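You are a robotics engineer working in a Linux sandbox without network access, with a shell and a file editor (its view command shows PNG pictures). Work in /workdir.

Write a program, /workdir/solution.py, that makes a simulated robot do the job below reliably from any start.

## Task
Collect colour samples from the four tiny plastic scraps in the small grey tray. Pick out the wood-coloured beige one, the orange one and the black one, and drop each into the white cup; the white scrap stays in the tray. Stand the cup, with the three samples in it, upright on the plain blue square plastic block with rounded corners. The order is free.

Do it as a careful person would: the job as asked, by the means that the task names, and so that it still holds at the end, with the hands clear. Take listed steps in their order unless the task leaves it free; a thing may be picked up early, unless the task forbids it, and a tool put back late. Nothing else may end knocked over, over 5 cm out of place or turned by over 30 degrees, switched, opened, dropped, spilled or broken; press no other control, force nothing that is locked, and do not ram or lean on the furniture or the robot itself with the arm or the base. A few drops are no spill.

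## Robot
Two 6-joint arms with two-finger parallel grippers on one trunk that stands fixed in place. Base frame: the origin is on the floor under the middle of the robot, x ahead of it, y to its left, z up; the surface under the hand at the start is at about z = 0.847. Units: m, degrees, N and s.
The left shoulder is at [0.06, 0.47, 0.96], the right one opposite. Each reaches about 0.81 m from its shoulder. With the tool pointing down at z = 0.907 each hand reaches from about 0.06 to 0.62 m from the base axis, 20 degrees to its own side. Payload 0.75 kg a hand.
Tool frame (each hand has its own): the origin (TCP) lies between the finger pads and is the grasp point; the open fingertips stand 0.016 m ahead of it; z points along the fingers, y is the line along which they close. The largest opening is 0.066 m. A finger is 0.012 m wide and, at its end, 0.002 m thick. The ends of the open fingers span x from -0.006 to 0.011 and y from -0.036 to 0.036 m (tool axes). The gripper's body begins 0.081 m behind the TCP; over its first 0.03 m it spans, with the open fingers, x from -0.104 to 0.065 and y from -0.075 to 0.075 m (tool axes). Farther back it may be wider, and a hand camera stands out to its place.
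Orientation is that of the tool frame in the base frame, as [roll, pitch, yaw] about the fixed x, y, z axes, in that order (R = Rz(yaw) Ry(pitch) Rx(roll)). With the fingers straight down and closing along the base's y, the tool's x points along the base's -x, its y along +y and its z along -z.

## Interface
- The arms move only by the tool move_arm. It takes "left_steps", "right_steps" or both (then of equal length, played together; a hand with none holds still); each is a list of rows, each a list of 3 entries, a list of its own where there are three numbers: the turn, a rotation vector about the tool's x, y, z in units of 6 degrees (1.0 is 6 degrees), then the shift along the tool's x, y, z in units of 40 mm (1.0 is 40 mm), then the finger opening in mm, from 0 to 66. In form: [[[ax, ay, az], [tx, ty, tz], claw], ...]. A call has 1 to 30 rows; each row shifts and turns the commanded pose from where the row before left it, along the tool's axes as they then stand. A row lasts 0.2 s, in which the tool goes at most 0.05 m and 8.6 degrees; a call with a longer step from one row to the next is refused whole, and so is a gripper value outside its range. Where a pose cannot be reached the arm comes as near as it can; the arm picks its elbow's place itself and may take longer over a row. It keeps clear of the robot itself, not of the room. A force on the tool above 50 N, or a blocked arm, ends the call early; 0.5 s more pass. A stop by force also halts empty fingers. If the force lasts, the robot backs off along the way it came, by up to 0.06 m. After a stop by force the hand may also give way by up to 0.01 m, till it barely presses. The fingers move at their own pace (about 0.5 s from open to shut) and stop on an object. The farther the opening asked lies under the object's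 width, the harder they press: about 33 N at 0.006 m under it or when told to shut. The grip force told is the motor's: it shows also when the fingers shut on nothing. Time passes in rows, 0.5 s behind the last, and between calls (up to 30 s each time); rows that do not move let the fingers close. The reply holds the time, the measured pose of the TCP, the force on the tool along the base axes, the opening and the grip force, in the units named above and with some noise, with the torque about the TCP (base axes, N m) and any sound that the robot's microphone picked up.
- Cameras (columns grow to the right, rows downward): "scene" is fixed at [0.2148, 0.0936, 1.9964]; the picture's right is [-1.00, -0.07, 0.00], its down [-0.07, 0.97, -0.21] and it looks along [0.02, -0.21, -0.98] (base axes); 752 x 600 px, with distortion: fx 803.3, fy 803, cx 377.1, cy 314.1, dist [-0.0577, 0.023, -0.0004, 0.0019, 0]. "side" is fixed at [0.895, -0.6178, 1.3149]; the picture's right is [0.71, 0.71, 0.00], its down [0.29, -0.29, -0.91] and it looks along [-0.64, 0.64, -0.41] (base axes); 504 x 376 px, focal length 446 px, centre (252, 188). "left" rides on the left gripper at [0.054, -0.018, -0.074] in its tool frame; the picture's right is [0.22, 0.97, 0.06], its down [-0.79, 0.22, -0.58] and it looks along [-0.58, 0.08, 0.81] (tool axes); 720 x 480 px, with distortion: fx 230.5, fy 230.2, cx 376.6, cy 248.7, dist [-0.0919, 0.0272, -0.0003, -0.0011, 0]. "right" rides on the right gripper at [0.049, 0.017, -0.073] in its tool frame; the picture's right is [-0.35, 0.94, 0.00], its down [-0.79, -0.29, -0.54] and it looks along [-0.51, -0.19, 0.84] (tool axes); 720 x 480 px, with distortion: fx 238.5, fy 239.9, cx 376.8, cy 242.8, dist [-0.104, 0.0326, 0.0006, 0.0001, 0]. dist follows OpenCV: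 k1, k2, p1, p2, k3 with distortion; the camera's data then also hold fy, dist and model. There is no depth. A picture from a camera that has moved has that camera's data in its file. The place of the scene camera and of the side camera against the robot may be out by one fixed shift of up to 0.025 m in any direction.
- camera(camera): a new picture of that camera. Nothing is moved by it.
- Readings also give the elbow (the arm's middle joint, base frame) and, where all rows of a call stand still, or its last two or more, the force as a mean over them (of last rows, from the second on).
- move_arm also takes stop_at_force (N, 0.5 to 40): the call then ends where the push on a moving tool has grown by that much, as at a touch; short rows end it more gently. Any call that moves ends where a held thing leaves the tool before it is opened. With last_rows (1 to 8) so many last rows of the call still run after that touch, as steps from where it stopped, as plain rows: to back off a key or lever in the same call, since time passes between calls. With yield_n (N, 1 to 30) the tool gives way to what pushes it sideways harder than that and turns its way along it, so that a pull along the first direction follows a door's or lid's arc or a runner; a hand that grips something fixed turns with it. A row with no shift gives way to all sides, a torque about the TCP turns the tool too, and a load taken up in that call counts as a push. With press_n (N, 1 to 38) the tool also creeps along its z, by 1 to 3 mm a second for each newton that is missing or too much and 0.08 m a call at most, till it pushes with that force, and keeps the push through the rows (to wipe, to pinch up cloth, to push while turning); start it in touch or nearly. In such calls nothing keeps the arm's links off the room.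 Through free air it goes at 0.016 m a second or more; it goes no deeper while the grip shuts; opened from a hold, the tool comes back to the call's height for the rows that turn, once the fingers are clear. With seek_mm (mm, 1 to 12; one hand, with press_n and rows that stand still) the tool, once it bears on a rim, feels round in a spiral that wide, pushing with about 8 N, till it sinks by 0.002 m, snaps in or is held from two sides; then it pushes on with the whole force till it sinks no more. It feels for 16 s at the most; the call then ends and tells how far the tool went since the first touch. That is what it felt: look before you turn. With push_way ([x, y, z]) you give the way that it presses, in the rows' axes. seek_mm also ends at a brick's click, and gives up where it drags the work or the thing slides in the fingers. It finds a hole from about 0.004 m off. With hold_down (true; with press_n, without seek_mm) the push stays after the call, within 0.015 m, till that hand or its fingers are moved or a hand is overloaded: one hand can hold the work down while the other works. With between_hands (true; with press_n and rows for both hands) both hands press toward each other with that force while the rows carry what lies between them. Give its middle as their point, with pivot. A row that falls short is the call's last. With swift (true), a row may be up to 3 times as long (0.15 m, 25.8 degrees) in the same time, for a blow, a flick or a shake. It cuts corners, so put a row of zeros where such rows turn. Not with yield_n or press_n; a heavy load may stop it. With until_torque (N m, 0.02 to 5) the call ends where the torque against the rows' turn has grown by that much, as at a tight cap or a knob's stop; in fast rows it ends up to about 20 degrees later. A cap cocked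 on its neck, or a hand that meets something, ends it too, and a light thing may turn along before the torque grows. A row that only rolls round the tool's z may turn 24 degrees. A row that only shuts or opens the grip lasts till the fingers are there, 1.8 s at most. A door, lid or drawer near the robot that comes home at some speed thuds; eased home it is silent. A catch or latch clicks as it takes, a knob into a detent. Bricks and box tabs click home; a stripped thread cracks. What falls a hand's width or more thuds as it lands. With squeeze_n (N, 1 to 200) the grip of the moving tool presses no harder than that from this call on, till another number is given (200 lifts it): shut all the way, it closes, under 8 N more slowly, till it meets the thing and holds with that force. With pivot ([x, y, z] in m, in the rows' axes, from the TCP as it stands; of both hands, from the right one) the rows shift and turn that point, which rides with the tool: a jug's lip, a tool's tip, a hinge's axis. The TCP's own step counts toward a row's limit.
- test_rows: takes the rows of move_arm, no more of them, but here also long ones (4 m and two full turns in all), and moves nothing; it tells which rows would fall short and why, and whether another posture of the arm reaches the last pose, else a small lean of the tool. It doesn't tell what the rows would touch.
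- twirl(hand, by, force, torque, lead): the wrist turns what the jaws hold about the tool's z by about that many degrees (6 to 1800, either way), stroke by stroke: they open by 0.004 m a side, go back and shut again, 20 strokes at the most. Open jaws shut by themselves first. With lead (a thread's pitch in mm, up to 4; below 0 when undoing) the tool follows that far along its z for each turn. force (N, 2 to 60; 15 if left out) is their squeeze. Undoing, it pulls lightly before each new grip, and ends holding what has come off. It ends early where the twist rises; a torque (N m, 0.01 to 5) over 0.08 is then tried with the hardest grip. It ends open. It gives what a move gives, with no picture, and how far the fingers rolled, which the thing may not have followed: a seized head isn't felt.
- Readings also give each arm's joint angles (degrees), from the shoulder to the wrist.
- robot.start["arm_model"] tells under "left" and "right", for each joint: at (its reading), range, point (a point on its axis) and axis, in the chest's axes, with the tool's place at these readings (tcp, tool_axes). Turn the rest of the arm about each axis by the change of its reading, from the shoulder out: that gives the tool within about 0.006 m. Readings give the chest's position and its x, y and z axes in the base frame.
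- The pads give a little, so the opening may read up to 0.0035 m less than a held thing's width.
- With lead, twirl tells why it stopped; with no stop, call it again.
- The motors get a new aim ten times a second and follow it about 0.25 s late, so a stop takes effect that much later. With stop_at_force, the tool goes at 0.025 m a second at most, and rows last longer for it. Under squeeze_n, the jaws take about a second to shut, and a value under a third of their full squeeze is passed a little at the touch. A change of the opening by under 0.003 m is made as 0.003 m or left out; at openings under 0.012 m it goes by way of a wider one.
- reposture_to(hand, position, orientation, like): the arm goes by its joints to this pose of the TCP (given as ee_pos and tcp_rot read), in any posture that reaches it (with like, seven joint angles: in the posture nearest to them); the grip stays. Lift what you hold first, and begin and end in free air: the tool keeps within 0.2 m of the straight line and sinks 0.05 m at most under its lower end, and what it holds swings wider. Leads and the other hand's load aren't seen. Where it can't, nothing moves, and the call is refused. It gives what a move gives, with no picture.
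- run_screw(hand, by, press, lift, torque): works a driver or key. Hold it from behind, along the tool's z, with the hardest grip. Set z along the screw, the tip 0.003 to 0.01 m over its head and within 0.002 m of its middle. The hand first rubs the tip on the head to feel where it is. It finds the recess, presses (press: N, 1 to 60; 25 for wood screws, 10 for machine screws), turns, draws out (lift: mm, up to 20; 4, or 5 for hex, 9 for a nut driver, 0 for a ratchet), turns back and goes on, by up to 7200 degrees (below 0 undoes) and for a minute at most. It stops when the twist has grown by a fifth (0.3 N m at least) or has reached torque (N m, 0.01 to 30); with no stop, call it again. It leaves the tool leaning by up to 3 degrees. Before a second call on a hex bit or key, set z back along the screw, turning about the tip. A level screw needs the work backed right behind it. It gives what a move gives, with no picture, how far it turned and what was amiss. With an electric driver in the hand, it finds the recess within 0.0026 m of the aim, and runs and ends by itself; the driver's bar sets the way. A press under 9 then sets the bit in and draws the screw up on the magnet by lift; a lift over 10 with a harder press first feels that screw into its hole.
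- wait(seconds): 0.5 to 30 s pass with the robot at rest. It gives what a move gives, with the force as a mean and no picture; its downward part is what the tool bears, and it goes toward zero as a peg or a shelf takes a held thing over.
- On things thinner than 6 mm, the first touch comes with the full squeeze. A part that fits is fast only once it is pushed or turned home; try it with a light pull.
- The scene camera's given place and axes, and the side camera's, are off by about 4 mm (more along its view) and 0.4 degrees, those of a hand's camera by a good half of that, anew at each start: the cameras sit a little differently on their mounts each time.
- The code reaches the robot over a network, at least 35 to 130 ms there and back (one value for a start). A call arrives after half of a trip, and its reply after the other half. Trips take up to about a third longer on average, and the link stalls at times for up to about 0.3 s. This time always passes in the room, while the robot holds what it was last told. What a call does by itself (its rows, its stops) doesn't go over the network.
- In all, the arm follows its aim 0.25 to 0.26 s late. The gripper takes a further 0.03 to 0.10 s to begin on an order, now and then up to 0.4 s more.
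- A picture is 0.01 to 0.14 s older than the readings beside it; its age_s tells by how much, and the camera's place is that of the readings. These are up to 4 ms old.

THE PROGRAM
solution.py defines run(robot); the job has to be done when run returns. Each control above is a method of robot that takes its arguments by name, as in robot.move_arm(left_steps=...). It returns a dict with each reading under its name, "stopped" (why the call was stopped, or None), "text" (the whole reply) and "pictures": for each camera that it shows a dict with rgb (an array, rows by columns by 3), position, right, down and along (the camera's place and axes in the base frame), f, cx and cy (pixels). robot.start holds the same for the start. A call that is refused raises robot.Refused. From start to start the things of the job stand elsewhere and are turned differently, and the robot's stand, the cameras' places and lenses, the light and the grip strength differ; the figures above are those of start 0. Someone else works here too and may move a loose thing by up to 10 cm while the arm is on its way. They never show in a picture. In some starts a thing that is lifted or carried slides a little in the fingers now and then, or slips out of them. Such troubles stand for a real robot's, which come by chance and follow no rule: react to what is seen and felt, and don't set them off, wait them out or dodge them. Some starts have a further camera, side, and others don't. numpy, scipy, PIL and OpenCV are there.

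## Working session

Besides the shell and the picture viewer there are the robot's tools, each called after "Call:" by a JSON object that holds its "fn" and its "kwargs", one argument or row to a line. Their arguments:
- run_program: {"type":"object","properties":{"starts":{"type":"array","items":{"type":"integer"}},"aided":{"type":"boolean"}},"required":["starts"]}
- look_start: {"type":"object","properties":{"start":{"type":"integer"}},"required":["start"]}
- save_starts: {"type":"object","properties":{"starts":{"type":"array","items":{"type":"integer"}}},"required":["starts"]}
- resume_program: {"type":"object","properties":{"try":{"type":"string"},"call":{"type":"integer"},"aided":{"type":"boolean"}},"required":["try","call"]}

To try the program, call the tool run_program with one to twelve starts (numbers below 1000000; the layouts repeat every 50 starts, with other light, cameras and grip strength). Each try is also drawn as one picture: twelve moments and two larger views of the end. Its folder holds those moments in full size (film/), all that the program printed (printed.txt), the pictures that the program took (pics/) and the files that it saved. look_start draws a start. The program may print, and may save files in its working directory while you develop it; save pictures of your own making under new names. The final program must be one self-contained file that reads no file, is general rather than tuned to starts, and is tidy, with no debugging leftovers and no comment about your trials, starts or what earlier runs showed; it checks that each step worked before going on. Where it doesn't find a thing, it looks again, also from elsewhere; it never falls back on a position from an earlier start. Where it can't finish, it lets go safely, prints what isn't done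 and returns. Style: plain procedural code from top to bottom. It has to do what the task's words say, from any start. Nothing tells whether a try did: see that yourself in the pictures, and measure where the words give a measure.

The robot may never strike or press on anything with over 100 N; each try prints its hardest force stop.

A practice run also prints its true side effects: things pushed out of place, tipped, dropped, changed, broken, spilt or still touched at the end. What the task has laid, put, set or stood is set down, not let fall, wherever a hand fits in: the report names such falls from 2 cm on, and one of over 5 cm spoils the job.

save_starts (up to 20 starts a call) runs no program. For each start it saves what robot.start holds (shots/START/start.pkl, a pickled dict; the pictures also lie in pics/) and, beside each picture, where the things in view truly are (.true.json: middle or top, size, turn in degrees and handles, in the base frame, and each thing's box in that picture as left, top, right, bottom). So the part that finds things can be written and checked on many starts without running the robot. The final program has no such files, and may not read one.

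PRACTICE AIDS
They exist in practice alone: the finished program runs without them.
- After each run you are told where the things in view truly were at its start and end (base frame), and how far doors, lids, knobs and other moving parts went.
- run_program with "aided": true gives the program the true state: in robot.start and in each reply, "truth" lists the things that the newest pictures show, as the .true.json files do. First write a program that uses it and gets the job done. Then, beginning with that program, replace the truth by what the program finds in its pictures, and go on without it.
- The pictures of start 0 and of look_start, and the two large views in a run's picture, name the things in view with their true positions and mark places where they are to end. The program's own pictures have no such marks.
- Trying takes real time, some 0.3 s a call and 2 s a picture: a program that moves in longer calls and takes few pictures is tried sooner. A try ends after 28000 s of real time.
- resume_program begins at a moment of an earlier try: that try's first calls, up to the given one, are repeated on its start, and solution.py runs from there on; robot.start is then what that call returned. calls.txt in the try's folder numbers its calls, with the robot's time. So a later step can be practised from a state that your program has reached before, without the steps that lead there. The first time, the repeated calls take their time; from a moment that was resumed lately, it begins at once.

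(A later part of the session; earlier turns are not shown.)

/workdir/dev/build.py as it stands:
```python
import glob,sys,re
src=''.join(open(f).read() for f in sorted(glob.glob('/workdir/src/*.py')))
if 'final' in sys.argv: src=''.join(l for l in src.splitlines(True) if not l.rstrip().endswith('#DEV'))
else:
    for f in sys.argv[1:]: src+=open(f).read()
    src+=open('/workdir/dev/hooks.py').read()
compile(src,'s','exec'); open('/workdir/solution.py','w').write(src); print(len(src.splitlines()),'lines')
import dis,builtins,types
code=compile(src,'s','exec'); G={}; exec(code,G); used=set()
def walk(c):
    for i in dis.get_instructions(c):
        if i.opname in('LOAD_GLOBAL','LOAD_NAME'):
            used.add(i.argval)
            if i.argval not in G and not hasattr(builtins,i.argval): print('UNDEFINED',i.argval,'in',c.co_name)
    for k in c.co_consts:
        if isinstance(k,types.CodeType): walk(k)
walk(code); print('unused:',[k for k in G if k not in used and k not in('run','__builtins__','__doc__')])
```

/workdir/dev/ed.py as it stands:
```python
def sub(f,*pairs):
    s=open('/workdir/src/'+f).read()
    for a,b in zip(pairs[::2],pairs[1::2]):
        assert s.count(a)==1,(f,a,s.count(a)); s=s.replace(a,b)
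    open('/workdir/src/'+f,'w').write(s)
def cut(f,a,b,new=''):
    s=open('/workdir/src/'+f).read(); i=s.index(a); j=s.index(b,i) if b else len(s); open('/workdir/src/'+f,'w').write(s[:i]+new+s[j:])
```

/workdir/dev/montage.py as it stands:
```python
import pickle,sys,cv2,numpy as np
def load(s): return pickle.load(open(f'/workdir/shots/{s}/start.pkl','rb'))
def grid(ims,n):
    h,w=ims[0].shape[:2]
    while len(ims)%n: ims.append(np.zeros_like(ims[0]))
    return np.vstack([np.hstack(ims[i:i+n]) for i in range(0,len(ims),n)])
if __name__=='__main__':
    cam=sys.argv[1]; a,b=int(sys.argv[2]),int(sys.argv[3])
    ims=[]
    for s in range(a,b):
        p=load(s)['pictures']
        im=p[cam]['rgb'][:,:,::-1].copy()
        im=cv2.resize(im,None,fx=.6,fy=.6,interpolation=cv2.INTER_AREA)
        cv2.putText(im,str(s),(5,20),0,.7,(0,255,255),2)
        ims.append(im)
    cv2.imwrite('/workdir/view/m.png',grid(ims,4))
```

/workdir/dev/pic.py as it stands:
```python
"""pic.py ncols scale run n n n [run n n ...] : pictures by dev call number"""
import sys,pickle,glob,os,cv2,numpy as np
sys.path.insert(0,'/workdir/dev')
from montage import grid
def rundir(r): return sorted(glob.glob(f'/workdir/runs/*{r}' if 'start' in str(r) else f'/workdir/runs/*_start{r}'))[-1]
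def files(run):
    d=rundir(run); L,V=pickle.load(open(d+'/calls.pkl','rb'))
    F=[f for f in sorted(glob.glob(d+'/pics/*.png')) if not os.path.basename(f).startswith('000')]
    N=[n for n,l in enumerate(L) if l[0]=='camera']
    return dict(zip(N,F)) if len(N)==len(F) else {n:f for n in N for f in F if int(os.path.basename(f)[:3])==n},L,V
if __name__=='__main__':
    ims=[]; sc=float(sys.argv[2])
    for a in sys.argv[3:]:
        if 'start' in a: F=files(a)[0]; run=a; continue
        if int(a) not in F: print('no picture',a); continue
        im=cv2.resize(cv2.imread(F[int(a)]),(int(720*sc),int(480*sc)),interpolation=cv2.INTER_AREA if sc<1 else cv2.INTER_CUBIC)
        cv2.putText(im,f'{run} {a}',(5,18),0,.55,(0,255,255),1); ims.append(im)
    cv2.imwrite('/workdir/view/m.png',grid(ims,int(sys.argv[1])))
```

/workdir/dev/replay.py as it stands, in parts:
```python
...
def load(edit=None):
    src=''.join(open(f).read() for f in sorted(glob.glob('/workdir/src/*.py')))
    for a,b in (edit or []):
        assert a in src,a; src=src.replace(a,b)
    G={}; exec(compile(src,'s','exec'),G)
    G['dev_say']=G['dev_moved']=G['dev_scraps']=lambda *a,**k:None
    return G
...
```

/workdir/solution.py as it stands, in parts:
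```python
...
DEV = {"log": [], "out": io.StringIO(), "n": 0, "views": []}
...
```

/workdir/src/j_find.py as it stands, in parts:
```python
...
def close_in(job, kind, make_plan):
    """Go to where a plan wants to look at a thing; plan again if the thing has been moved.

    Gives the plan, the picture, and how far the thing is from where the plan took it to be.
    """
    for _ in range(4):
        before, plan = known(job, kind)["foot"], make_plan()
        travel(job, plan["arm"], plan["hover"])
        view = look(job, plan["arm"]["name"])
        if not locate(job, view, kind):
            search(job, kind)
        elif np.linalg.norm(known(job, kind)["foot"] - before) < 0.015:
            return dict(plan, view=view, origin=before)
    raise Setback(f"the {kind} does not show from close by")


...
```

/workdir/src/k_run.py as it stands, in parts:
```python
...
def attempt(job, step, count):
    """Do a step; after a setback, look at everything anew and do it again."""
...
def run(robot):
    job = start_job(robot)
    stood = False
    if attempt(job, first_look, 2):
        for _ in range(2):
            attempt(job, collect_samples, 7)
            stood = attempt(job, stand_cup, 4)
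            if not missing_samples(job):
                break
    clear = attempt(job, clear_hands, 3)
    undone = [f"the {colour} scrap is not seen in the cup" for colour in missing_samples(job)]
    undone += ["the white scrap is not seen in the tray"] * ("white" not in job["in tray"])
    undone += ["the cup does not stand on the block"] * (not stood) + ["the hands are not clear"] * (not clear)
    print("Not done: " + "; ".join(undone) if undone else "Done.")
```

```bash
cd /workdir && python3 - <<'E'
import pickle,numpy as np
np.set_printoptions(precision=0,suppress=True)
L,V=pickle.load(open('runs/041_start298/calls.pkl','rb'))
for n in range(29,40):
    T=L[n][2].get('truth',[])
    print(n,L[n][0],L[n][2]['t'],[(np.array(x['centre'])*1e3,x.get('yaw')) for x in T if 'centre' in x and x['name']=='desiccant cup'])
E
python3 dev/jumps.py | tail -9 | cut -c1-200; python3 dev/pic.py 2 0.7 041_start298 32 36
```

```text
29 move_arm 48.0 [(array([ 292., -311.,  895.]), 159.0)]
038_start268 cup43:go_through<travel<carry_over [-70. 106.  79.], cup168:go_through<travel<carry_over [ -59. -312.   72.]
038_start296 cup43:go_through<travel<carry_over [-57.  83.  80.], cup149:go_through<travel<carry_over [  11. -193.   63.]
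038_start298 cup42:go_through<travel<carry_over [-1. 12. 74.], cup70:go_through<travel<carry_over [-5.  6. 71.], cup102:go_through<travel<carry_over [ 1.  1. 72.]
041_start268 cup43:go_through<travel<carry_over [-18. 105.  78.], cup173:go_through<travel<carry_over [-107. -318.   75.]
041_start298 cup33:ease_to<take_cup<bring_cup_nearer [ 67. -15.   0.], cup54:go_through<travel<carry_over [  9. 145.  77.], cup167:go_through<travel<carry_over [ -55. -277.   72.]
128
161 [[-60. -49.  -1.  47.  49.]
 [-32. -30.   4.  23.  32.]] [[10. 19. 23. 25.]
 [10. 14. 17. 21.]]Traceback (most recent call last):
  File "<stdin>", line 6, in <module>
KeyError: 't'
```

View /workdir/view/m.png

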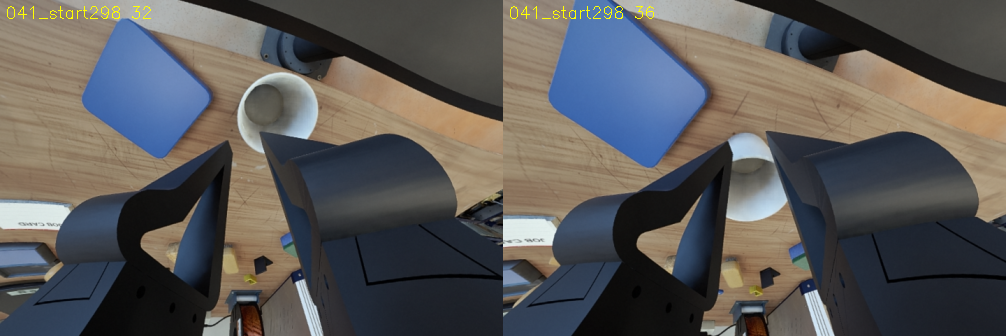

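```bash
cd /workdir/dev && python3 - <<'E'
from ed import *
sub('k_run.py','''            attempt(job, collect_samples, 7)
''','''            if not attempt(job, collect_samples, 7):
                attempt(job, clear_hands, 2)
''')
sub('j_find.py','''    Gives the plan, the picture, and how far the thing is from where the plan took it to be.''','''    Gives the plan, with the picture ("view") and where the plan took the thing to be ("origin").''')
E
cd /workdir && python3 dev/build.py final && awk 'length>120' solution.py; grep -c "DEV\|dev_\|dbg\|truth" solution.py; sed -n '/^def bare_spot/,/^def take_cup/p;/^def put_back/,/^def reach_into/p;/^def take_from_tray/,/^def take_stray/p;/^def collect_samples/,$p' solution.py
```

```text
1420 lines
unused: []
0
def bare_spot(job):
    """A spot of bare bench with room for the cup, about half way from the cup to the tray."""
    view, step = corrected(survey(job), job["mean"]), 0.004
    middle = (known(job, "cup")["foot"] + known(job, "tray")["foot"])[:2] / 2
    grid, tone, shown = plan_view(view, middle - 0.12, middle + 0.12, job["mean"][0], step)
    spots, away = raised(grid, job["mean"][0]), np.linalg.norm(grid - middle, axis=-1)
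    require(shown[away < 0.04].any(), "the bench between the cup and the tray does not show")
    odd = np.linalg.norm(tone - np.median(tone[shown & (away < 0.04)], 0), axis=-1) * shown
    beside = {kind: edge_distance(known(job, kind), to_thing(known(job, kind), spots)) < 0.02 for kind in SHAPES}
    bare = ((ndimage.gaussian_filter(odd, 1) < 0.35) | beside["cup"]) & ~beside["tray"] & ~beside["block"]
    room = step * ndimage.distance_transform_edt(bare & (away < 0.1))
    best = (1000 * away + 5 * shortfall(room, 0.05)).argmin()
    require(room.flat[best] > 0.04, "there is no room to stand the cup nearer")
    return spots.reshape(-1, 3)[best]


# ---------------------------------------------------------------- moving the cup

def take_cup(job, target):
def put_back(job, arm):
    travel(job, arm, at_height(arm["taken at"], travel_height(job)))
    set_down(job, arm, arm["taken at"])


def carry_over(job, arm, target):
    """Bring the cup over a target; gives the pose for standing it there and the hand's picture."""
    pose = feasible(plan_carry(job, arm, target, arm["pinch"]), "cup's place")["end"]
    travel(job, arm, at_height(pose, travel_height(job)))
    view = look(job, arm["name"])
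    find_hanging_cup(job, arm, view)
    return pose, view


def carry_to_block(job, arm):
    for _ in range(3):
        target = top_of(known(job, "block"))
        pose, view = carry_over(job, arm, target)
        require(locate(job, view, "block") or locate(job, look(job, "scene"), "block"),
                "the block does not show under the cup")
        if np.linalg.norm(top_of(known(job, "block")) - target) < 0.015:
            return set_down(job, arm, standing_pose(arm, pose, top_of(known(job, "block"))))
    raise Setback("the block keeps moving")


def bring_cup_nearer(job, arm):
    """Stand the cup on the bench within the reach of an arm."""
    target = bare_spot(job)
    carrier = take_cup(job, target)
    set_down(job, carrier, standing_pose(carrier, carry_over(job, carrier, target)[0], target))
    require(reaches_cup(job, arm), "the cup is still out of reach")


# ---------------------------------------------------------------- collecting the samples

def reach_into_tray(job, arm, pose):
def take_from_tray(job):
    """Lift the sample that is easiest to get at; gives the arm, or None if there is none left."""
    for may_prepare in (True, True, True, False):
        plans = []
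        for colour in samples_in_tray(job):
            others = dict(job["in tray"])
            scrap = others.pop(colour)
            plans += [dict(plan_pick(job, job[hand], scrap, others.values()), colour=colour) for hand in HANDS]
        if not plans:
            return None
        delivery = {hand: delivery_cost(job, job[hand]) for hand in HANDS}
        plan = cheapest(dict(plan, later=delivery[plan["arm"]["name"]] + 8 * job["tries"][plan["colour"]])
                        for plan in plans)
        if may_prepare and plan["cost"] > 30 / (1 + job["tries"][plan["colour"]]):
            free_scrap(job, plan["colour"])
        elif may_prepare and not reaches_cup(job, plan["arm"]):
            bring_cup_nearer(job, plan["arm"])
        else:
            break
    job["tries"][plan["colour"]] += 1
    plan["arm"]["opening"] = plan["opening"]
    reach_into_tray(job, plan["arm"], plan["pose"])
    if job["tries"][plan["colour"]] > 1 or lower_finger(plan["pose"])[2] < -0.15:
        bear_down(job, plan["arm"])
    return lift_scrap(job, plan, plan["colour"] + " scrap")


def take_stray(job):
def collect_samples(job):
    while True:
        arm = loaded_arm(job) or take_from_tray(job)
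        if not arm and (missing_samples(job) or job["dropped"] < len(SAMPLES)):
            arm = take_stray(job)
        if not arm:
            return
        if reaches_cup(job, arm):
            drop_in_cup(job, arm)
            require(check_cup(job), "a sample does not show in the cup")
        else:
            put_back(job, arm)
            bring_cup_nearer(job, arm)


# ---------------------------------------------------------------- the job

def cup_is_on_block(job):
    return np.linalg.norm((known(job, "cup")["foot"] - known(job, "block")["foot"])[:2]) < 0.018


def stand_cup(job):
    if not cup_is_on_block(job):
        target = top_of(known(job, "block"))
        arm = cheapest(plan_carry(job, job[hand], target) for hand in HANDS)["arm"]
        if not locate(job, look_towards(job, arm, target, 0.03, 0.13), "block"):
            search(job, "block")
        carry_to_block(job, take_cup(job, top_of(known(job, "block"))))
    check_cup(job)
    survey(job)
    require(cup_is_on_block(job), "the cup is not on the middle of the block")


def clear_hands(job):
    if loaded_arm(job):
        put_back(job, loaded_arm(job))
    park_arms(job)


def attempt(job, step, count):
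    """Do a step; after a setback, look at everything anew and do it again."""
    for tries in range(count):
        try:
            if tries and step is not clear_hands:
                if loaded_arm(job) and loaded_arm(job)["load"] == "cup":
                    put_back(job, loaded_arm(job))
                survey(job)
            step(job)
            return True
        except (Setback, job["robot"].Refused) as trouble:
            print("Setback:", trouble)
    return False


def run(robot):
    job = start_job(robot)
    stood = False
    if attempt(job, first_look, 2):
        for _ in range(2):
            if not attempt(job, collect_samples, 7):
                attempt(job, clear_hands, 2)
            stood = attempt(job, stand_cup, 4)
            if not missing_samples(job):
                break
    clear = attempt(job, clear_hands, 3)
    undone = [f"the {colour} scrap is not seen in the cup" for colour in missing_samples(job)]
    undone += ["the white scrap is not seen in the tray"] * ("white" not in job["in tray"])
    undone += ["the cup does not stand on the block"] * (not stood) + ["the hands are not clear"] * (not clear)
    print("Not done: " + "; ".join(undone) if undone else "Done.")
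```

```bash
cd /workdir && wc -l solution.py && grep -n "DEV\|truth" solution.py | head; ls runs | tail -5; ls src dev
```

```text
1420 solution.py
040_start318
040_start346
040_start368
041_start268
041_start298
dev:
baretest.py
blk.py
blk2.py
build.py
camerr.py
col.py
col2.py
common.py
creep.py
cupds.py
cupshape.py
cupst.py
cupv.py
data.py
drag.py
ds.pkl
ed.py
err1.py
final_v1.py
fing.py
fing2.py
fingfit.py
free.py
fric.py
fric2.py
geo.py
handtest.py
hang.py
hooks.py
jumps.py
lag.py
last.py
lay.py
lg.sh
mk.py
montage.py
ov.py
pic.py
plans.py
plans2.py
plans3.py
rect.py
rect2.py
replay.py
rp2.py
rp3.py
sagp.py
scenetest.py
scr0.py
scr1.py
scr2.py
scr3.py
scr4.py
scrapspots.npy
shapefit.py
shove.py
show.py
st2.py
stats.py
stray.py
stuck.py
sum.py
sz.py
tr.py
x_drag.py
x_fault.py
x_free.py
x_reach.py
xlib.py
zoom.py

src:
a_head.py
b_cam.py
c_fingers.py
d_things.py
e_belief.py
f_scraps.py
g_motion.py
h_look.py
i_plan.py
j_find.py
k_run.py
```

Call:
{"fn": "run_program", "kwargs": {
  "starts": [1046]
}}

```text
start 1046: the program ran to its end; ended at 243 s after 164 calls; force stops 0; side effects: none; picture: runs/042_start1046/film.png
truly, at the start (base frame, m): purge scrap middle [0.407, 0.104, 0.854], turned -153.0 degrees; desiccant cup middle [0.495, -0.188, 0.879], turned 169.0 degrees; purge scrap middle [0.448, 0.093, 0.854], turned -109.0 degrees; purge scrap middle [0.447, 0.047, 0.854], turned -93.0 degrees; weighing riser top [0.447, -0.296, 0.876], turned -139.0 degrees; scrap tray middle [0.44, 0.067, 0.867], turned -88.0 degrees; purge scrap middle [0.451, 0.02, 0.854], turned -88.0 degrees; weighing riser middle [0.447, -0.296, 0.86], turned -135.0 degrees; sponge middle [0.594, -0.221, 0.86]
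truly, at the end (base frame, m): purge scrap middle [0.435, -0.302, 0.886], turned 86.0 degrees; desiccant cup middle [0.446, -0.294, 0.911], turned 156.0 degrees; purge scrap middle [0.433, -0.284, 0.887], turned -151.0 degrees; purge scrap middle [0.447, -0.28, 0.886], turned 149.0 degrees; weighing riser top [0.447, -0.296, 0.876], turned -139.0 degrees; weighing riser middle [0.447, -0.296, 0.86], turned -135.0 degrees
truly, parts that move: printer nine screen turns from -12 (shut) to 25 (open) degrees: -0 at the start, -0 to -0 on the way, -0 at the end
Done.
```

View /workdir/runs/042_start1046/film.png

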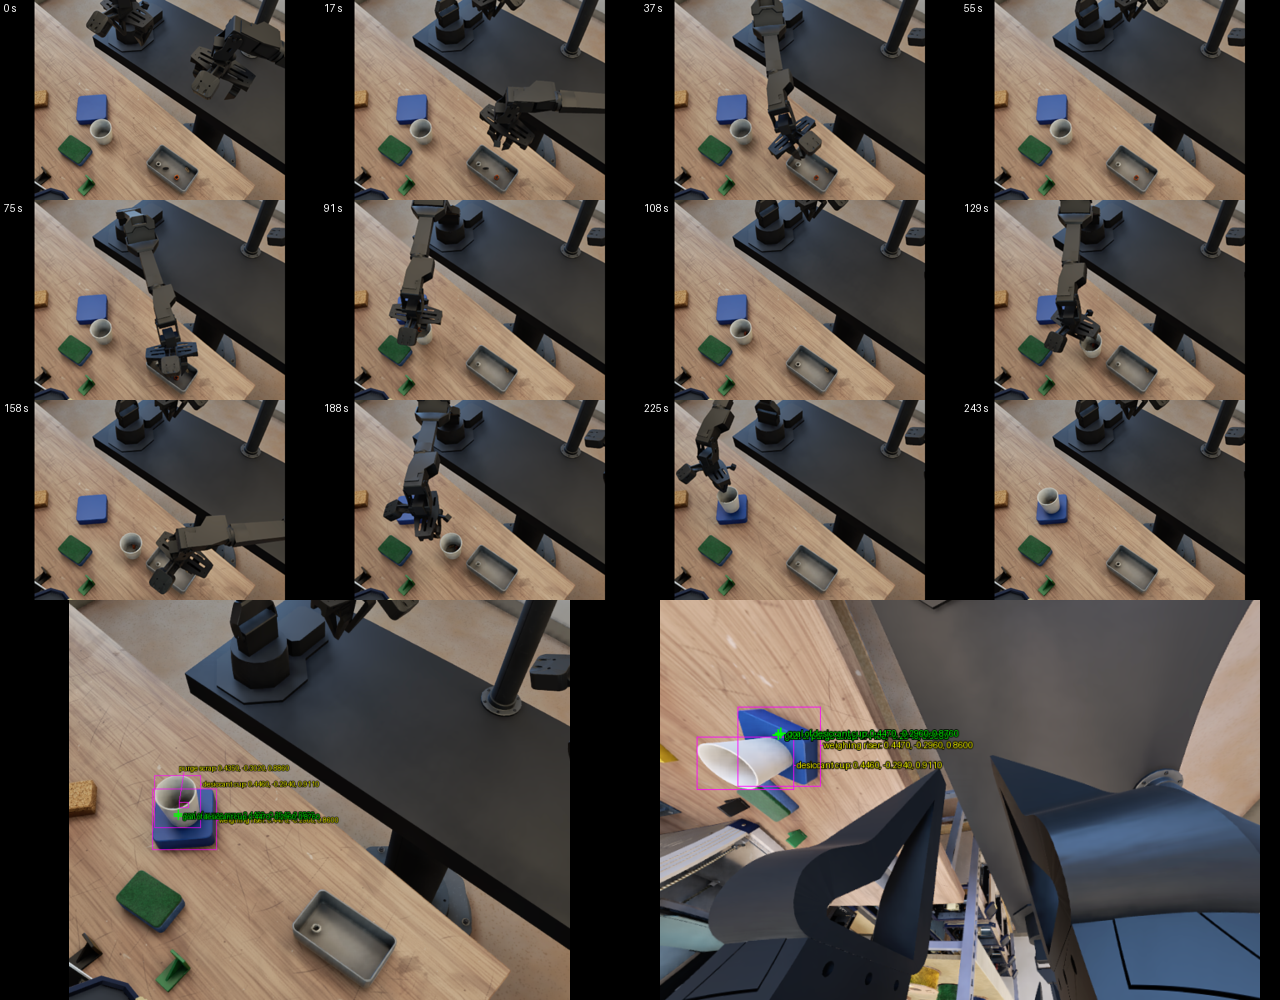

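```bash
cd /workdir && cat runs/042_start1046/printed.txt; cat dev/last.py; ls runs/042_start1046 runs/042_start1046/film; ls runs/042_start1046/pics | tail -12
```

```text
Done.
"""last.py BATCH : the last hand picture (cup from above) and the tray's crop of the last film frame"""
import sys,glob,os,cv2,numpy as np
sys.path.insert(0,'/workdir/dev')
from montage import grid
ims=[]
for d in sorted(glob.glob(f'/workdir/runs/{sys.argv[1]}_start*'),key=lambda d:int(d.split('start')[-1])):
    F=[f for f in sorted(glob.glob(d+'/pics/*.png')) if 'left' in f or 'right' in f]
    im=cv2.imread(F[-1])[0:330,190:560]
    im=cv2.resize(im,None,fx=1.0,fy=1.0)
    cv2.putText(im,d.split('start')[-1],(5,18),0,.6,(0,255,255),2); ims.append(im)
cv2.imwrite('/workdir/view/m.png',grid(ims,4))
runs/042_start1046:
calls.txt
film
film.png
pics
printed.txt
solution.py

runs/042_start1046/film:
00_0s.png
01_17s.png
02_37s.png
03_55s.png
04_75s.png
05_91s.png
06_108s.png
07_129s.png
08_158s.png
09_188s.png
10_225s.png
11_243s.png
164_right.json
164_right.png
171_right.json
171_right.png
186_right.json
186_right.png
188_right.json
188_right.png
191_right.json
191_right.png
193_scene.json
193_scene.png
```

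Call:
{"fn": "run_program", "kwargs": {
  "starts": [1000,1001,1002,1003,1004,1005,1006,1007,1008,1009,1010,1011]
}}

```text
start 1000: the program ran to its end; ended at 153 s after 118 calls; force stops 0; side effects: none; picture: runs/043_start1000/film.png
truly, at the start (base frame, m): purge scrap middle [0.367, 0.039, 0.857], turned 103.0 degrees; desiccant cup middle [0.291, -0.219, 0.884], turned -45.0 degrees; purge scrap middle [0.393, 0.025, 0.857], turned 157.0 degrees; purge scrap middle [0.338, 0.0, 0.857], turned -157.0 degrees; weighing riser top [0.343, -0.39, 0.876], turned -4.0 degrees; weighing riser middle [0.343, -0.39, 0.862], turned 0.0 degrees; purge scrap middle [0.361, -0.043, 0.857], turned -106.0 degrees; printed gear middle [0.553, 0.277, 0.855], turned -93.0 degrees; printed clip middle [0.532, -0.446, 0.855], turned 113.0 degrees; scrap tray middle [0.364, 0.003, 0.869], turned -106.0 degrees; filament spool middle [0.459, 0.836, 0.99], turned -33.0 degrees; sanding block middle [0.619, -0.33, 0.862], turned -29.0 degrees; printed gear middle [0.565, 0.193, 0.855], turned -76.0 degrees; nail brush middle [0.633, -0.185, 0.864], turned -117.0 degrees
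truly, at the end (base frame, m): purge scrap middle [0.361, -0.392, 0.887], turned 138.0 degrees; desiccant cup middle [0.343, -0.389, 0.914], turned -80.0 degrees; purge scrap middle [0.327, -0.391, 0.888], turned -82.0 degrees; purge scrap middle [0.344, -0.404, 0.888], turned 136.0 degrees; weighing riser top [0.343, -0.39, 0.876], turned -4.0 degrees; weighing riser middle [0.343, -0.39, 0.862], turned 0.0 degrees; purge scrap middle [0.364, -0.039, 0.857], turned -106.0 degrees; scrap tray middle [0.368, 0.01, 0.869], turned -106.0 degrees
Done.

start 1001: the program ran to its end; ended at 161 s after 117 calls; force stops 0; side effects: none; picture: runs/043_start1001/film.png
truly, at the start (base frame, m): purge scrap middle [0.351, -0.21, 0.86], turned -42.0 degrees; desiccant cup middle [0.421, -0.079, 0.889], turned 160.0 degrees; purge scrap middle [0.332, -0.284, 0.86], turned 113.0 degrees; purge scrap middle [0.384, -0.242, 0.86], turned -29.0 degrees; weighing riser top [0.427, 0.133, 0.878], turned 8.0 degrees; scrap tray middle [0.354, -0.262, 0.873], turned -86.0 degrees; purge scrap middle [0.367, -0.305, 0.86], turned -86.0 degrees; sponge middle [0.55, -0.094, 0.866]; filament spool middle [0.435, 0.84, 0.993], turned -13.0 degrees; nail brush middle [0.647, -0.258, 0.867], turned -76.0 degrees; sanding block middle [0.603, -0.435, 0.865], turned 27.0 degrees; weighing riser middle [0.427, 0.133, 0.864], turned 12.0 degrees; printed bracket middle [0.504, 0.017, 0.87], turned 28.0 degrees; printed gear middle [0.603, 0.209, 0.857], turned -51.0 degrees
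truly, at the end (base frame, m): purge scrap middle [0.44, 0.141, 0.889], turned -131.0 degrees; desiccant cup middle [0.429, 0.13, 0.918], turned 171.0 degrees; purge scrap middle [0.446, 0.125, 0.89], turned -70.0 degrees; purge scrap middle [0.433, 0.111, 0.89], turned -60.0 degrees; weighing riser top [0.427, 0.133, 0.878], turned 8.0 degrees; scrap tray middle [0.357, -0.265, 0.873], turned -88.0 degrees; purge scrap middle [0.369, -0.307, 0.86], turned -87.0 degrees; weighing riser middle [0.427, 0.133, 0.864], turned 12.0 degrees
truly, parts that move: printer nine bed slides from -220 (shut) to 24 (open) mm: -120 at the start, -120 to -120 on the way, -120 at the end
Done.

start 1002: the program ran to its end; ended at 188 s after 130 calls; force stops 0; side effects: none; picture: runs/043_start1002/film.png
truly, at the start (base frame, m): purge scrap middle [0.436, 0.105, 0.857], turned 49.0 degrees; desiccant cup middle [0.432, -0.134, 0.887], turned -60.0 degrees; purge scrap middle [0.416, 0.159, 0.857], turned -169.0 degrees; purge scrap middle [0.434, 0.136, 0.857], turned -22.0 degrees; weighing riser top [0.394, -0.299, 0.876], turned -22.0 degrees; scrap tray middle [0.436, 0.122, 0.871], turned -103.0 degrees; purge scrap middle [0.436, 0.074, 0.857], turned -103.0 degrees; weighing riser middle [0.394, -0.299, 0.862], turned -18.0 degrees; printed bracket middle [0.548, -0.162, 0.866], turned -31.0 degrees; printed gear middle [0.565, -0.029, 0.855], turned 114.0 degrees; sponge middle [0.546, -0.303, 0.863]
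truly, at the end (base frame, m): purge scrap middle [0.37, -0.292, 0.888], turned -93.0 degrees; desiccant cup middle [0.391, -0.297, 0.916], turned -77.0 degrees; purge scrap middle [0.395, -0.284, 0.888], turned -47.0 degrees; purge scrap middle [0.381, -0.298, 0.888], turned -99.0 degrees; weighing riser top [0.394, -0.299, 0.876], turned -22.0 degrees; weighing riser middle [0.394, -0.299, 0.862], turned -18.0 degrees; scrap tray middle [0.435, 0.127, 0.871], turned -103.0 degrees; purge scrap middle [0.435, 0.078, 0.857], turned -103.0 degrees
Done.

start 1003: the program ran to its end; ended at 147 s after 117 calls; force stops 0; side effects: none; picture: runs/043_start1003/film.png
truly, at the start (base frame, m): purge scrap middle [0.3, 0.196, 0.859], turned 126.0 degrees; desiccant cup middle [0.33, 0.029, 0.885], turned 25.0 degrees; purge scrap middle [0.304, 0.239, 0.859], turned -97.0 degrees; purge scrap middle [0.328, 0.221, 0.859], turned 12.0 degrees; weighing riser top [0.43, -0.169, 0.879], turned -7.0 degrees; scrap tray middle [0.311, 0.195, 0.872], turned -93.0 degrees; purge scrap middle [0.317, 0.151, 0.859], turned -93.0 degrees; printed bracket middle [0.557, 0.095, 0.869], turned -36.0 degrees; printed gear middle [0.564, 0.3, 0.858], turned 150.0 degrees; printed gear middle [0.603, 0.18, 0.858], turned -61.0 degrees; weighing riser middle [0.43, -0.169, 0.864], turned -3.0 degrees; printed clip middle [0.638, -0.461, 0.856], turned 85.0 degrees
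truly, at the end (base frame, m): purge scrap middle [0.447, -0.171, 0.891], turned 75.0 degrees; desiccant cup middle [0.43, -0.168, 0.915], turned -3.0 degrees; purge scrap middle [0.425, -0.183, 0.891], turned 136.0 degrees; weighing riser top [0.43, -0.169, 0.879], turned -7.0 degrees; scrap tray middle [0.311, 0.195, 0.872], turned -93.0 degrees; purge scrap middle [0.317, 0.151, 0.859], turned -93.0 degrees; weighing riser middle [0.43, -0.169, 0.864], turned -3.0 degrees
truly, parts that move: dryer heat dial turns from -50 (shut) to 50 (open) degrees: -50 at the start, -50 to -50 on the way, -50 at the end
Done.

start 1004: the program ran to its end; ended at 172 s after 121 calls; force stops 0; side effects: none; picture: runs/043_start1004/film.png
truly, at the start (base frame, m): purge scrap middle [0.34, 0.117, 0.864], turned -14.0 degrees; desiccant cup middle [0.362, -0.226, 0.892], turned 87.0 degrees; purge scrap middle [0.352, 0.084, 0.864], turned 23.0 degrees; purge scrap middle [0.375, 0.069, 0.864], turned 169.0 degrees; weighing riser top [0.489, -0.394, 0.885], turned 5.0 degrees; scrap tray middle [0.358, 0.068, 0.878], turned -104.0 degrees; purge scrap middle [0.357, 0.024, 0.864], turned -104.0 degrees; printed bracket middle [0.553, 0.053, 0.874], turned -63.0 degrees; weighing riser middle [0.489, -0.394, 0.87], turned 9.0 degrees; printed gear middle [0.597, 0.156, 0.862], turned -5.0 degrees; sponge middle [0.615, -0.05, 0.87]; sanding block middle [0.612, -0.304, 0.869], turned -27.0 degrees; printed gear middle [0.577, 0.265, 0.862], turned -105.0 degrees
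truly, at the end (base frame, m): purge scrap middle [0.49, -0.412, 0.896], turned -41.0 degrees; desiccant cup middle [0.486, -0.396, 0.925], turned 69.0 degrees; purge scrap middle [0.47, -0.395, 0.896], turned -74.0 degrees; weighing riser top [0.489, -0.395, 0.885], turned 5.0 degrees; scrap tray middle [0.359, 0.07, 0.878], turned -104.0 degrees; purge scrap middle [0.358, 0.025, 0.864], turned -104.0 degrees
truly, parts that move: dryer heat dial turns from -50 (shut) to 50 (open) degrees: -50 at the start, -50 to -50 on the way, -50 at the end; dryer start key slides from 0 (shut) to 2 (open) mm: -0 at the start, -0 to -0 on the way, -0 at the end
Done.

start 1005: the program ran to its end; ended at 157 s after 118 calls; force stops 0; side effects: none; picture: runs/043_start1005/film.png
truly, at the start (base frame, m): purge scrap middle [0.37, 0.148, 0.855], turned -53.0 degrees; desiccant cup middle [0.409, -0.044, 0.885], turned 153.0 degrees; purge scrap middle [0.376, 0.094, 0.855], turned -66.0 degrees; purge scrap middle [0.39, 0.125, 0.855], turned -74.0 degrees; weighing riser top [0.416, -0.216, 0.874], turned 93.0 degrees; scrap tray middle [0.379, 0.112, 0.867], turned -68.0 degrees; purge scrap middle [0.406, 0.071, 0.855], turned -68.0 degrees; weighing riser middle [0.416, -0.216, 0.86], turned 97.0 degrees; printed gear middle [0.604, 0.156, 0.853], turned -80.0 degrees; printed bracket middle [0.615, 0.053, 0.866], turned -58.0 degrees
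truly, at the end (base frame, m): purge scrap middle [0.403, -0.22, 0.886], turned 91.0 degrees; desiccant cup middle [0.415, -0.213, 0.914], turned 138.0 degrees; purge scrap middle [0.417, -0.2, 0.886], turned -113.0 degrees; purge scrap middle [0.4, -0.202, 0.886], turned 169.0 degrees; weighing riser top [0.416, -0.216, 0.874], turned 93.0 degrees; scrap tray middle [0.378, 0.11, 0.867], turned -68.0 degrees; weighing riser middle [0.416, -0.216, 0.86], turned 97.0 degrees; purge scrap middle [0.405, 0.07, 0.855], turned -68.0 degrees
Done.

start 1006: the program ran to its end; ended at 156 s after 118 calls; force stops 0; side effects: none; picture: runs/043_start1006/film.png
truly, at the start (base frame, m): purge scrap middle [0.365, 0.181, 0.867], turned 54.0 degrees; desiccant cup middle [0.384, -0.078, 0.893], turned 74.0 degrees; purge scrap middle [0.392, 0.128, 0.867], turned -148.0 degrees; purge scrap middle [0.408, 0.155, 0.867], turned 27.0 degrees; weighing riser top [0.34, -0.287, 0.886], turned 42.0 degrees; scrap tray middle [0.385, 0.14, 0.881], turned -65.0 degrees; purge scrap middle [0.414, 0.1, 0.867], turned -65.0 degrees; weighing riser middle [0.34, -0.287, 0.872], turned 46.0 degrees; printed bracket middle [0.539, 0.132, 0.879], turned -55.0 degrees; printed gear middle [0.596, 0.206, 0.865], turned -42.0 degrees; printed gear middle [0.573, 0.278, 0.865], turned -108.0 degrees; nail brush middle [0.625, -0.149, 0.874], turned -96.0 degrees; sponge middle [0.639, 0.058, 0.873]
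truly, at the end (base frame, m): purge scrap middle [0.336, -0.269, 0.896], turned -20.0 degrees; desiccant cup middle [0.34, -0.287, 0.922], turned 60.0 degrees; purge scrap middle [0.326, -0.29, 0.898], turned -4.0 degrees; weighing riser top [0.34, -0.287, 0.886], turned 42.0 degrees; weighing riser middle [0.34, -0.287, 0.872], turned 46.0 degrees; scrap tray middle [0.384, 0.132, 0.881], turned -65.0 degrees; purge scrap middle [0.413, 0.094, 0.867], turned -65.0 degrees
Done.

start 1007: the program ran to its end; ended at 173 s after 116 calls; force stops 0; side effects: none; picture: runs/043_start1007/film.png
truly, at the start (base frame, m): purge scrap middle [0.337, 0.159, 0.854], turned -62.0 degrees; desiccant cup middle [0.476, -0.078, 0.884], turned 33.0 degrees; purge scrap middle [0.341, 0.097, 0.854], turned -32.0 degrees; purge scrap middle [0.364, 0.14, 0.854], turned -83.0 degrees; weighing riser top [0.482, -0.263, 0.872], turned 134.0 degrees; scrap tray middle [0.343, 0.113, 0.868], turned -96.0 degrees; purge scrap middle [0.348, 0.068, 0.854], turned -96.0 degrees; weighing riser middle [0.482, -0.263, 0.858], turned 138.0 degrees; sponge middle [0.589, -0.094, 0.86]; printed gear middle [0.589, 0.099, 0.852], turned -96.0 degrees; nail brush middle [0.629, -0.211, 0.861], turned -144.0 degrees; printed gear middle [0.621, 0.208, 0.852], turned -96.0 degrees
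truly, at the end (base frame, m): purge scrap middle [0.484, -0.259, 0.884], turned -118.0 degrees; desiccant cup middle [0.483, -0.261, 0.913], turned 16.0 degrees; purge scrap middle [0.464, -0.258, 0.883], turned -106.0 degrees; weighing riser top [0.482, -0.263, 0.872], turned 134.0 degrees; scrap tray middle [0.343, 0.114, 0.868], turned -96.0 degrees; purge scrap middle [0.348, 0.068, 0.854], turned -96.0 degrees
truly, parts that move: printer nine start key slides from 0 (shut) to 2 (open) mm: -0 at the start, -0 to -0 on the way, -0 at the end; dryer heat dial turns from -50 (shut) to 50 (open) degrees: -50 at the start, -50 to -50 on the way, -50 at the end
Done.

start 1008: the program ran to its end; ended at 158 s after 115 calls; force stops 0; side effects: none; picture: runs/043_start1008/film.png
truly, at the start (base frame, m): purge scrap middle [0.436, 0.232, 0.861], turned -18.0 degrees; desiccant cup middle [0.405, -0.015, 0.889], turned -89.0 degrees; purge scrap middle [0.468, 0.212, 0.861], turned 109.0 degrees; purge scrap middle [0.445, 0.18, 0.861], turned 68.0 degrees; weighing riser top [0.343, -0.18, 0.882], turned -75.0 degrees; weighing riser middle [0.343, -0.18, 0.867], turned -71.0 degrees; scrap tray middle [0.463, 0.192, 0.873], turned -87.0 degrees; purge scrap middle [0.475, 0.15, 0.861], turned -87.0 degrees; printed bracket middle [0.615, -0.024, 0.872], turned -2.0 degrees; printed gear middle [0.652, 0.19, 0.859], turned -138.0 degrees; sponge middle [0.624, -0.188, 0.868]; printed gear middle [0.655, 0.08, 0.859], turned -91.0 degrees
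truly, at the end (base frame, m): purge scrap middle [0.352, -0.165, 0.893], turned -125.0 degrees; desiccant cup middle [0.341, -0.178, 0.92], turned -93.0 degrees; purge scrap middle [0.343, -0.196, 0.893], turned -13.0 degrees; purge scrap middle [0.328, -0.165, 0.894], turned 136.0 degrees; weighing riser top [0.343, -0.18, 0.882], turned -75.0 degrees; weighing riser middle [0.343, -0.18, 0.867], turned -71.0 degrees; scrap tray middle [0.463, 0.209, 0.873], turned -88.0 degrees
Done.

start 1009: the program ran to its end; ended at 154 s after 116 calls; force stops 0; side effects: none; picture: runs/043_start1009/film.png
truly, at the start (base frame, m): purge scrap middle [0.374, -0.12, 0.863], turned -5.0 degrees; desiccant cup middle [0.418, 0.063, 0.888], turned -85.0 degrees; purge scrap middle [0.371, -0.167, 0.863], turned 125.0 degrees; purge scrap middle [0.339, -0.171, 0.863], turned -158.0 degrees; weighing riser top [0.382, 0.269, 0.883], turned -108.0 degrees; scrap tray middle [0.365, -0.166, 0.877], turned -97.0 degrees; purge scrap middle [0.369, -0.21, 0.863], turned -97.0 degrees; weighing riser middle [0.382, 0.269, 0.868], turned -104.0 degrees; printed gear middle [0.529, 0.133, 0.861], turned -121.0 degrees; printed bracket middle [0.53, 0.018, 0.872], turned 5.0 degrees; printed gear middle [0.607, 0.074, 0.861], turned -97.0 degrees; sponge middle [0.619, -0.15, 0.869]
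truly, at the end (base frame, m): purge scrap middle [0.381, 0.282, 0.895], turned -125.0 degrees; desiccant cup middle [0.385, 0.268, 0.919], turned -68.0 degrees; purge scrap middle [0.392, 0.257, 0.895], turned -148.0 degrees; purge scrap middle [0.401, 0.27, 0.895], turned 37.0 degrees; weighing riser top [0.383, 0.27, 0.883], turned -108.0 degrees; scrap tray middle [0.363, -0.168, 0.877], turned -97.0 degrees; purge scrap middle [0.367, -0.212, 0.863], turned -97.0 degrees; weighing riser middle [0.383, 0.27, 0.868], turned -104.0 degrees
truly, parts that move: printer nine screen turns from -12 (shut) to 25 (open) degrees: -0 at the start, -0 to -0 on the way, -0 at the end; printer nine bed slides from -220 (shut) to 24 (open) mm: -120 at the start, -120 to -120 on the way, -120 at the end
Done.

start 1010: the program ran to its end; ended at 166 s after 119 calls; force stops 0; side effects: none; picture: runs/043_start1010/film.png
truly, at the start (base frame, m): purge scrap middle [0.368, 0.008, 0.856], turned 141.0 degrees; desiccant cup middle [0.409, -0.246, 0.881], turned -1.0 degrees; purge scrap middle [0.416, 0.014, 0.856], turned -85.0 degrees; purge scrap middle [0.394, 0.039, 0.856], turned -104.0 degrees; weighing riser top [0.418, -0.451, 0.876], turned 15.0 degrees; purge scrap middle [0.399, -0.027, 0.856], turned -93.0 degrees; weighing riser middle [0.418, -0.451, 0.861], turned 19.0 degrees; scrap tray middle [0.391, 0.016, 0.867], turned -93.0 degrees; sponge middle [0.544, -0.124, 0.862]; sanding block middle [0.563, -0.346, 0.861], turned -26.0 degrees; nail brush middle [0.595, -0.208, 0.863], turned -158.0 degrees; filament spool middle [0.509, 0.818, 0.989], turned -36.0 degrees
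truly, at the end (base frame, m): purge scrap middle [0.422, -0.434, 0.887], turned 104.0 degrees; desiccant cup middle [0.418, -0.451, 0.912], turned -34.0 degrees; purge scrap middle [0.419, -0.451, 0.887], turned -1.0 degrees; purge scrap middle [0.401, -0.446, 0.888], turned 83.0 degrees; weighing riser top [0.418, -0.451, 0.876], turned 15.0 degrees; scrap tray middle [0.387, 0.025, 0.867], turned -92.0 degrees; purge scrap middle [0.396, -0.02, 0.856], turned -92.0 degrees
truly, parts that move: printer nine start key slides from 0 (shut) to 2 (open) mm: -0 at the start, -0 to -0 on the way, -0 at the end; printer nine heat key slides from 0 (shut) to 2 (open) mm: -0 at the start, -0 to -0 on the way, -0 at the end; printer nine bed key slides from 0 (shut) to 2 (open) mm: -0 at the start, -0 to -0 on the way, -0 at the end; dryer heat dial turns from -50 (shut) to 50 (open) degrees: -50 at the start, -50 to -50 on the way, -50 at the end; dryer start key slides from 0 (shut) to 2 (open) mm: -0 at the start, -0 to -0 on the way, -0 at the end
Done.

start 1011: the program ran to its end; ended at 167 s after 120 calls; force stops 0; side effects: none; picture: runs/043_start1011/film.png
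truly, at the start (base frame, m): purge scrap middle [0.379, 0.055, 0.866], turned -60.0 degrees; desiccant cup middle [0.4, -0.15, 0.896], turned 24.0 degrees; purge scrap middle [0.336, 0.06, 0.866], turned 75.0 degrees; purge scrap middle [0.325, 0.019, 0.866], turned 167.0 degrees; weighing riser top [0.428, -0.283, 0.885], turned -94.0 degrees; weighing riser middle [0.428, -0.283, 0.87], turned -90.0 degrees; purge scrap middle [0.358, -0.026, 0.866], turned -98.0 degrees; scrap tray middle [0.356, 0.023, 0.878], turned -98.0 degrees; printed gear middle [0.521, 0.289, 0.863], turned -53.0 degrees; nail brush middle [0.55, -0.197, 0.872], turned -114.0 degrees; sanding block middle [0.579, -0.358, 0.87], turned -50.0 degrees; sponge middle [0.594, -0.004, 0.872]; filament spool middle [0.449, 0.867, 0.998], turned -33.0 degrees; printed bracket middle [0.51, 0.13, 0.875], turned -66.0 degrees
truly, at the end (base frame, m): desiccant cup middle [0.426, -0.283, 0.925], turned 7.0 degrees; purge scrap middle [0.413, -0.283, 0.896], turned 126.0 degrees; purge scrap middle [0.435, -0.27, 0.897], turned -53.0 degrees; weighing riser top [0.428, -0.283, 0.885], turned -94.0 degrees; scrap tray middle [0.355, 0.023, 0.878], turned -98.0 degrees; purge scrap middle [0.358, -0.026, 0.866], turned -98.0 degrees; weighing riser middle [0.428, -0.283, 0.87], turned -90.0 degrees
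truly, parts that move: dryer heat dial turns from -50 (shut) to 50 (open) degrees: -50 at the start, -50 to -50 on the way, -50 at the end
Done.
```

```bash
cd /workdir && python3 dev/last.py 043 && cat runs/043_*/printed.txt | sort | uniq -c
```

```text
     12 Done.
```

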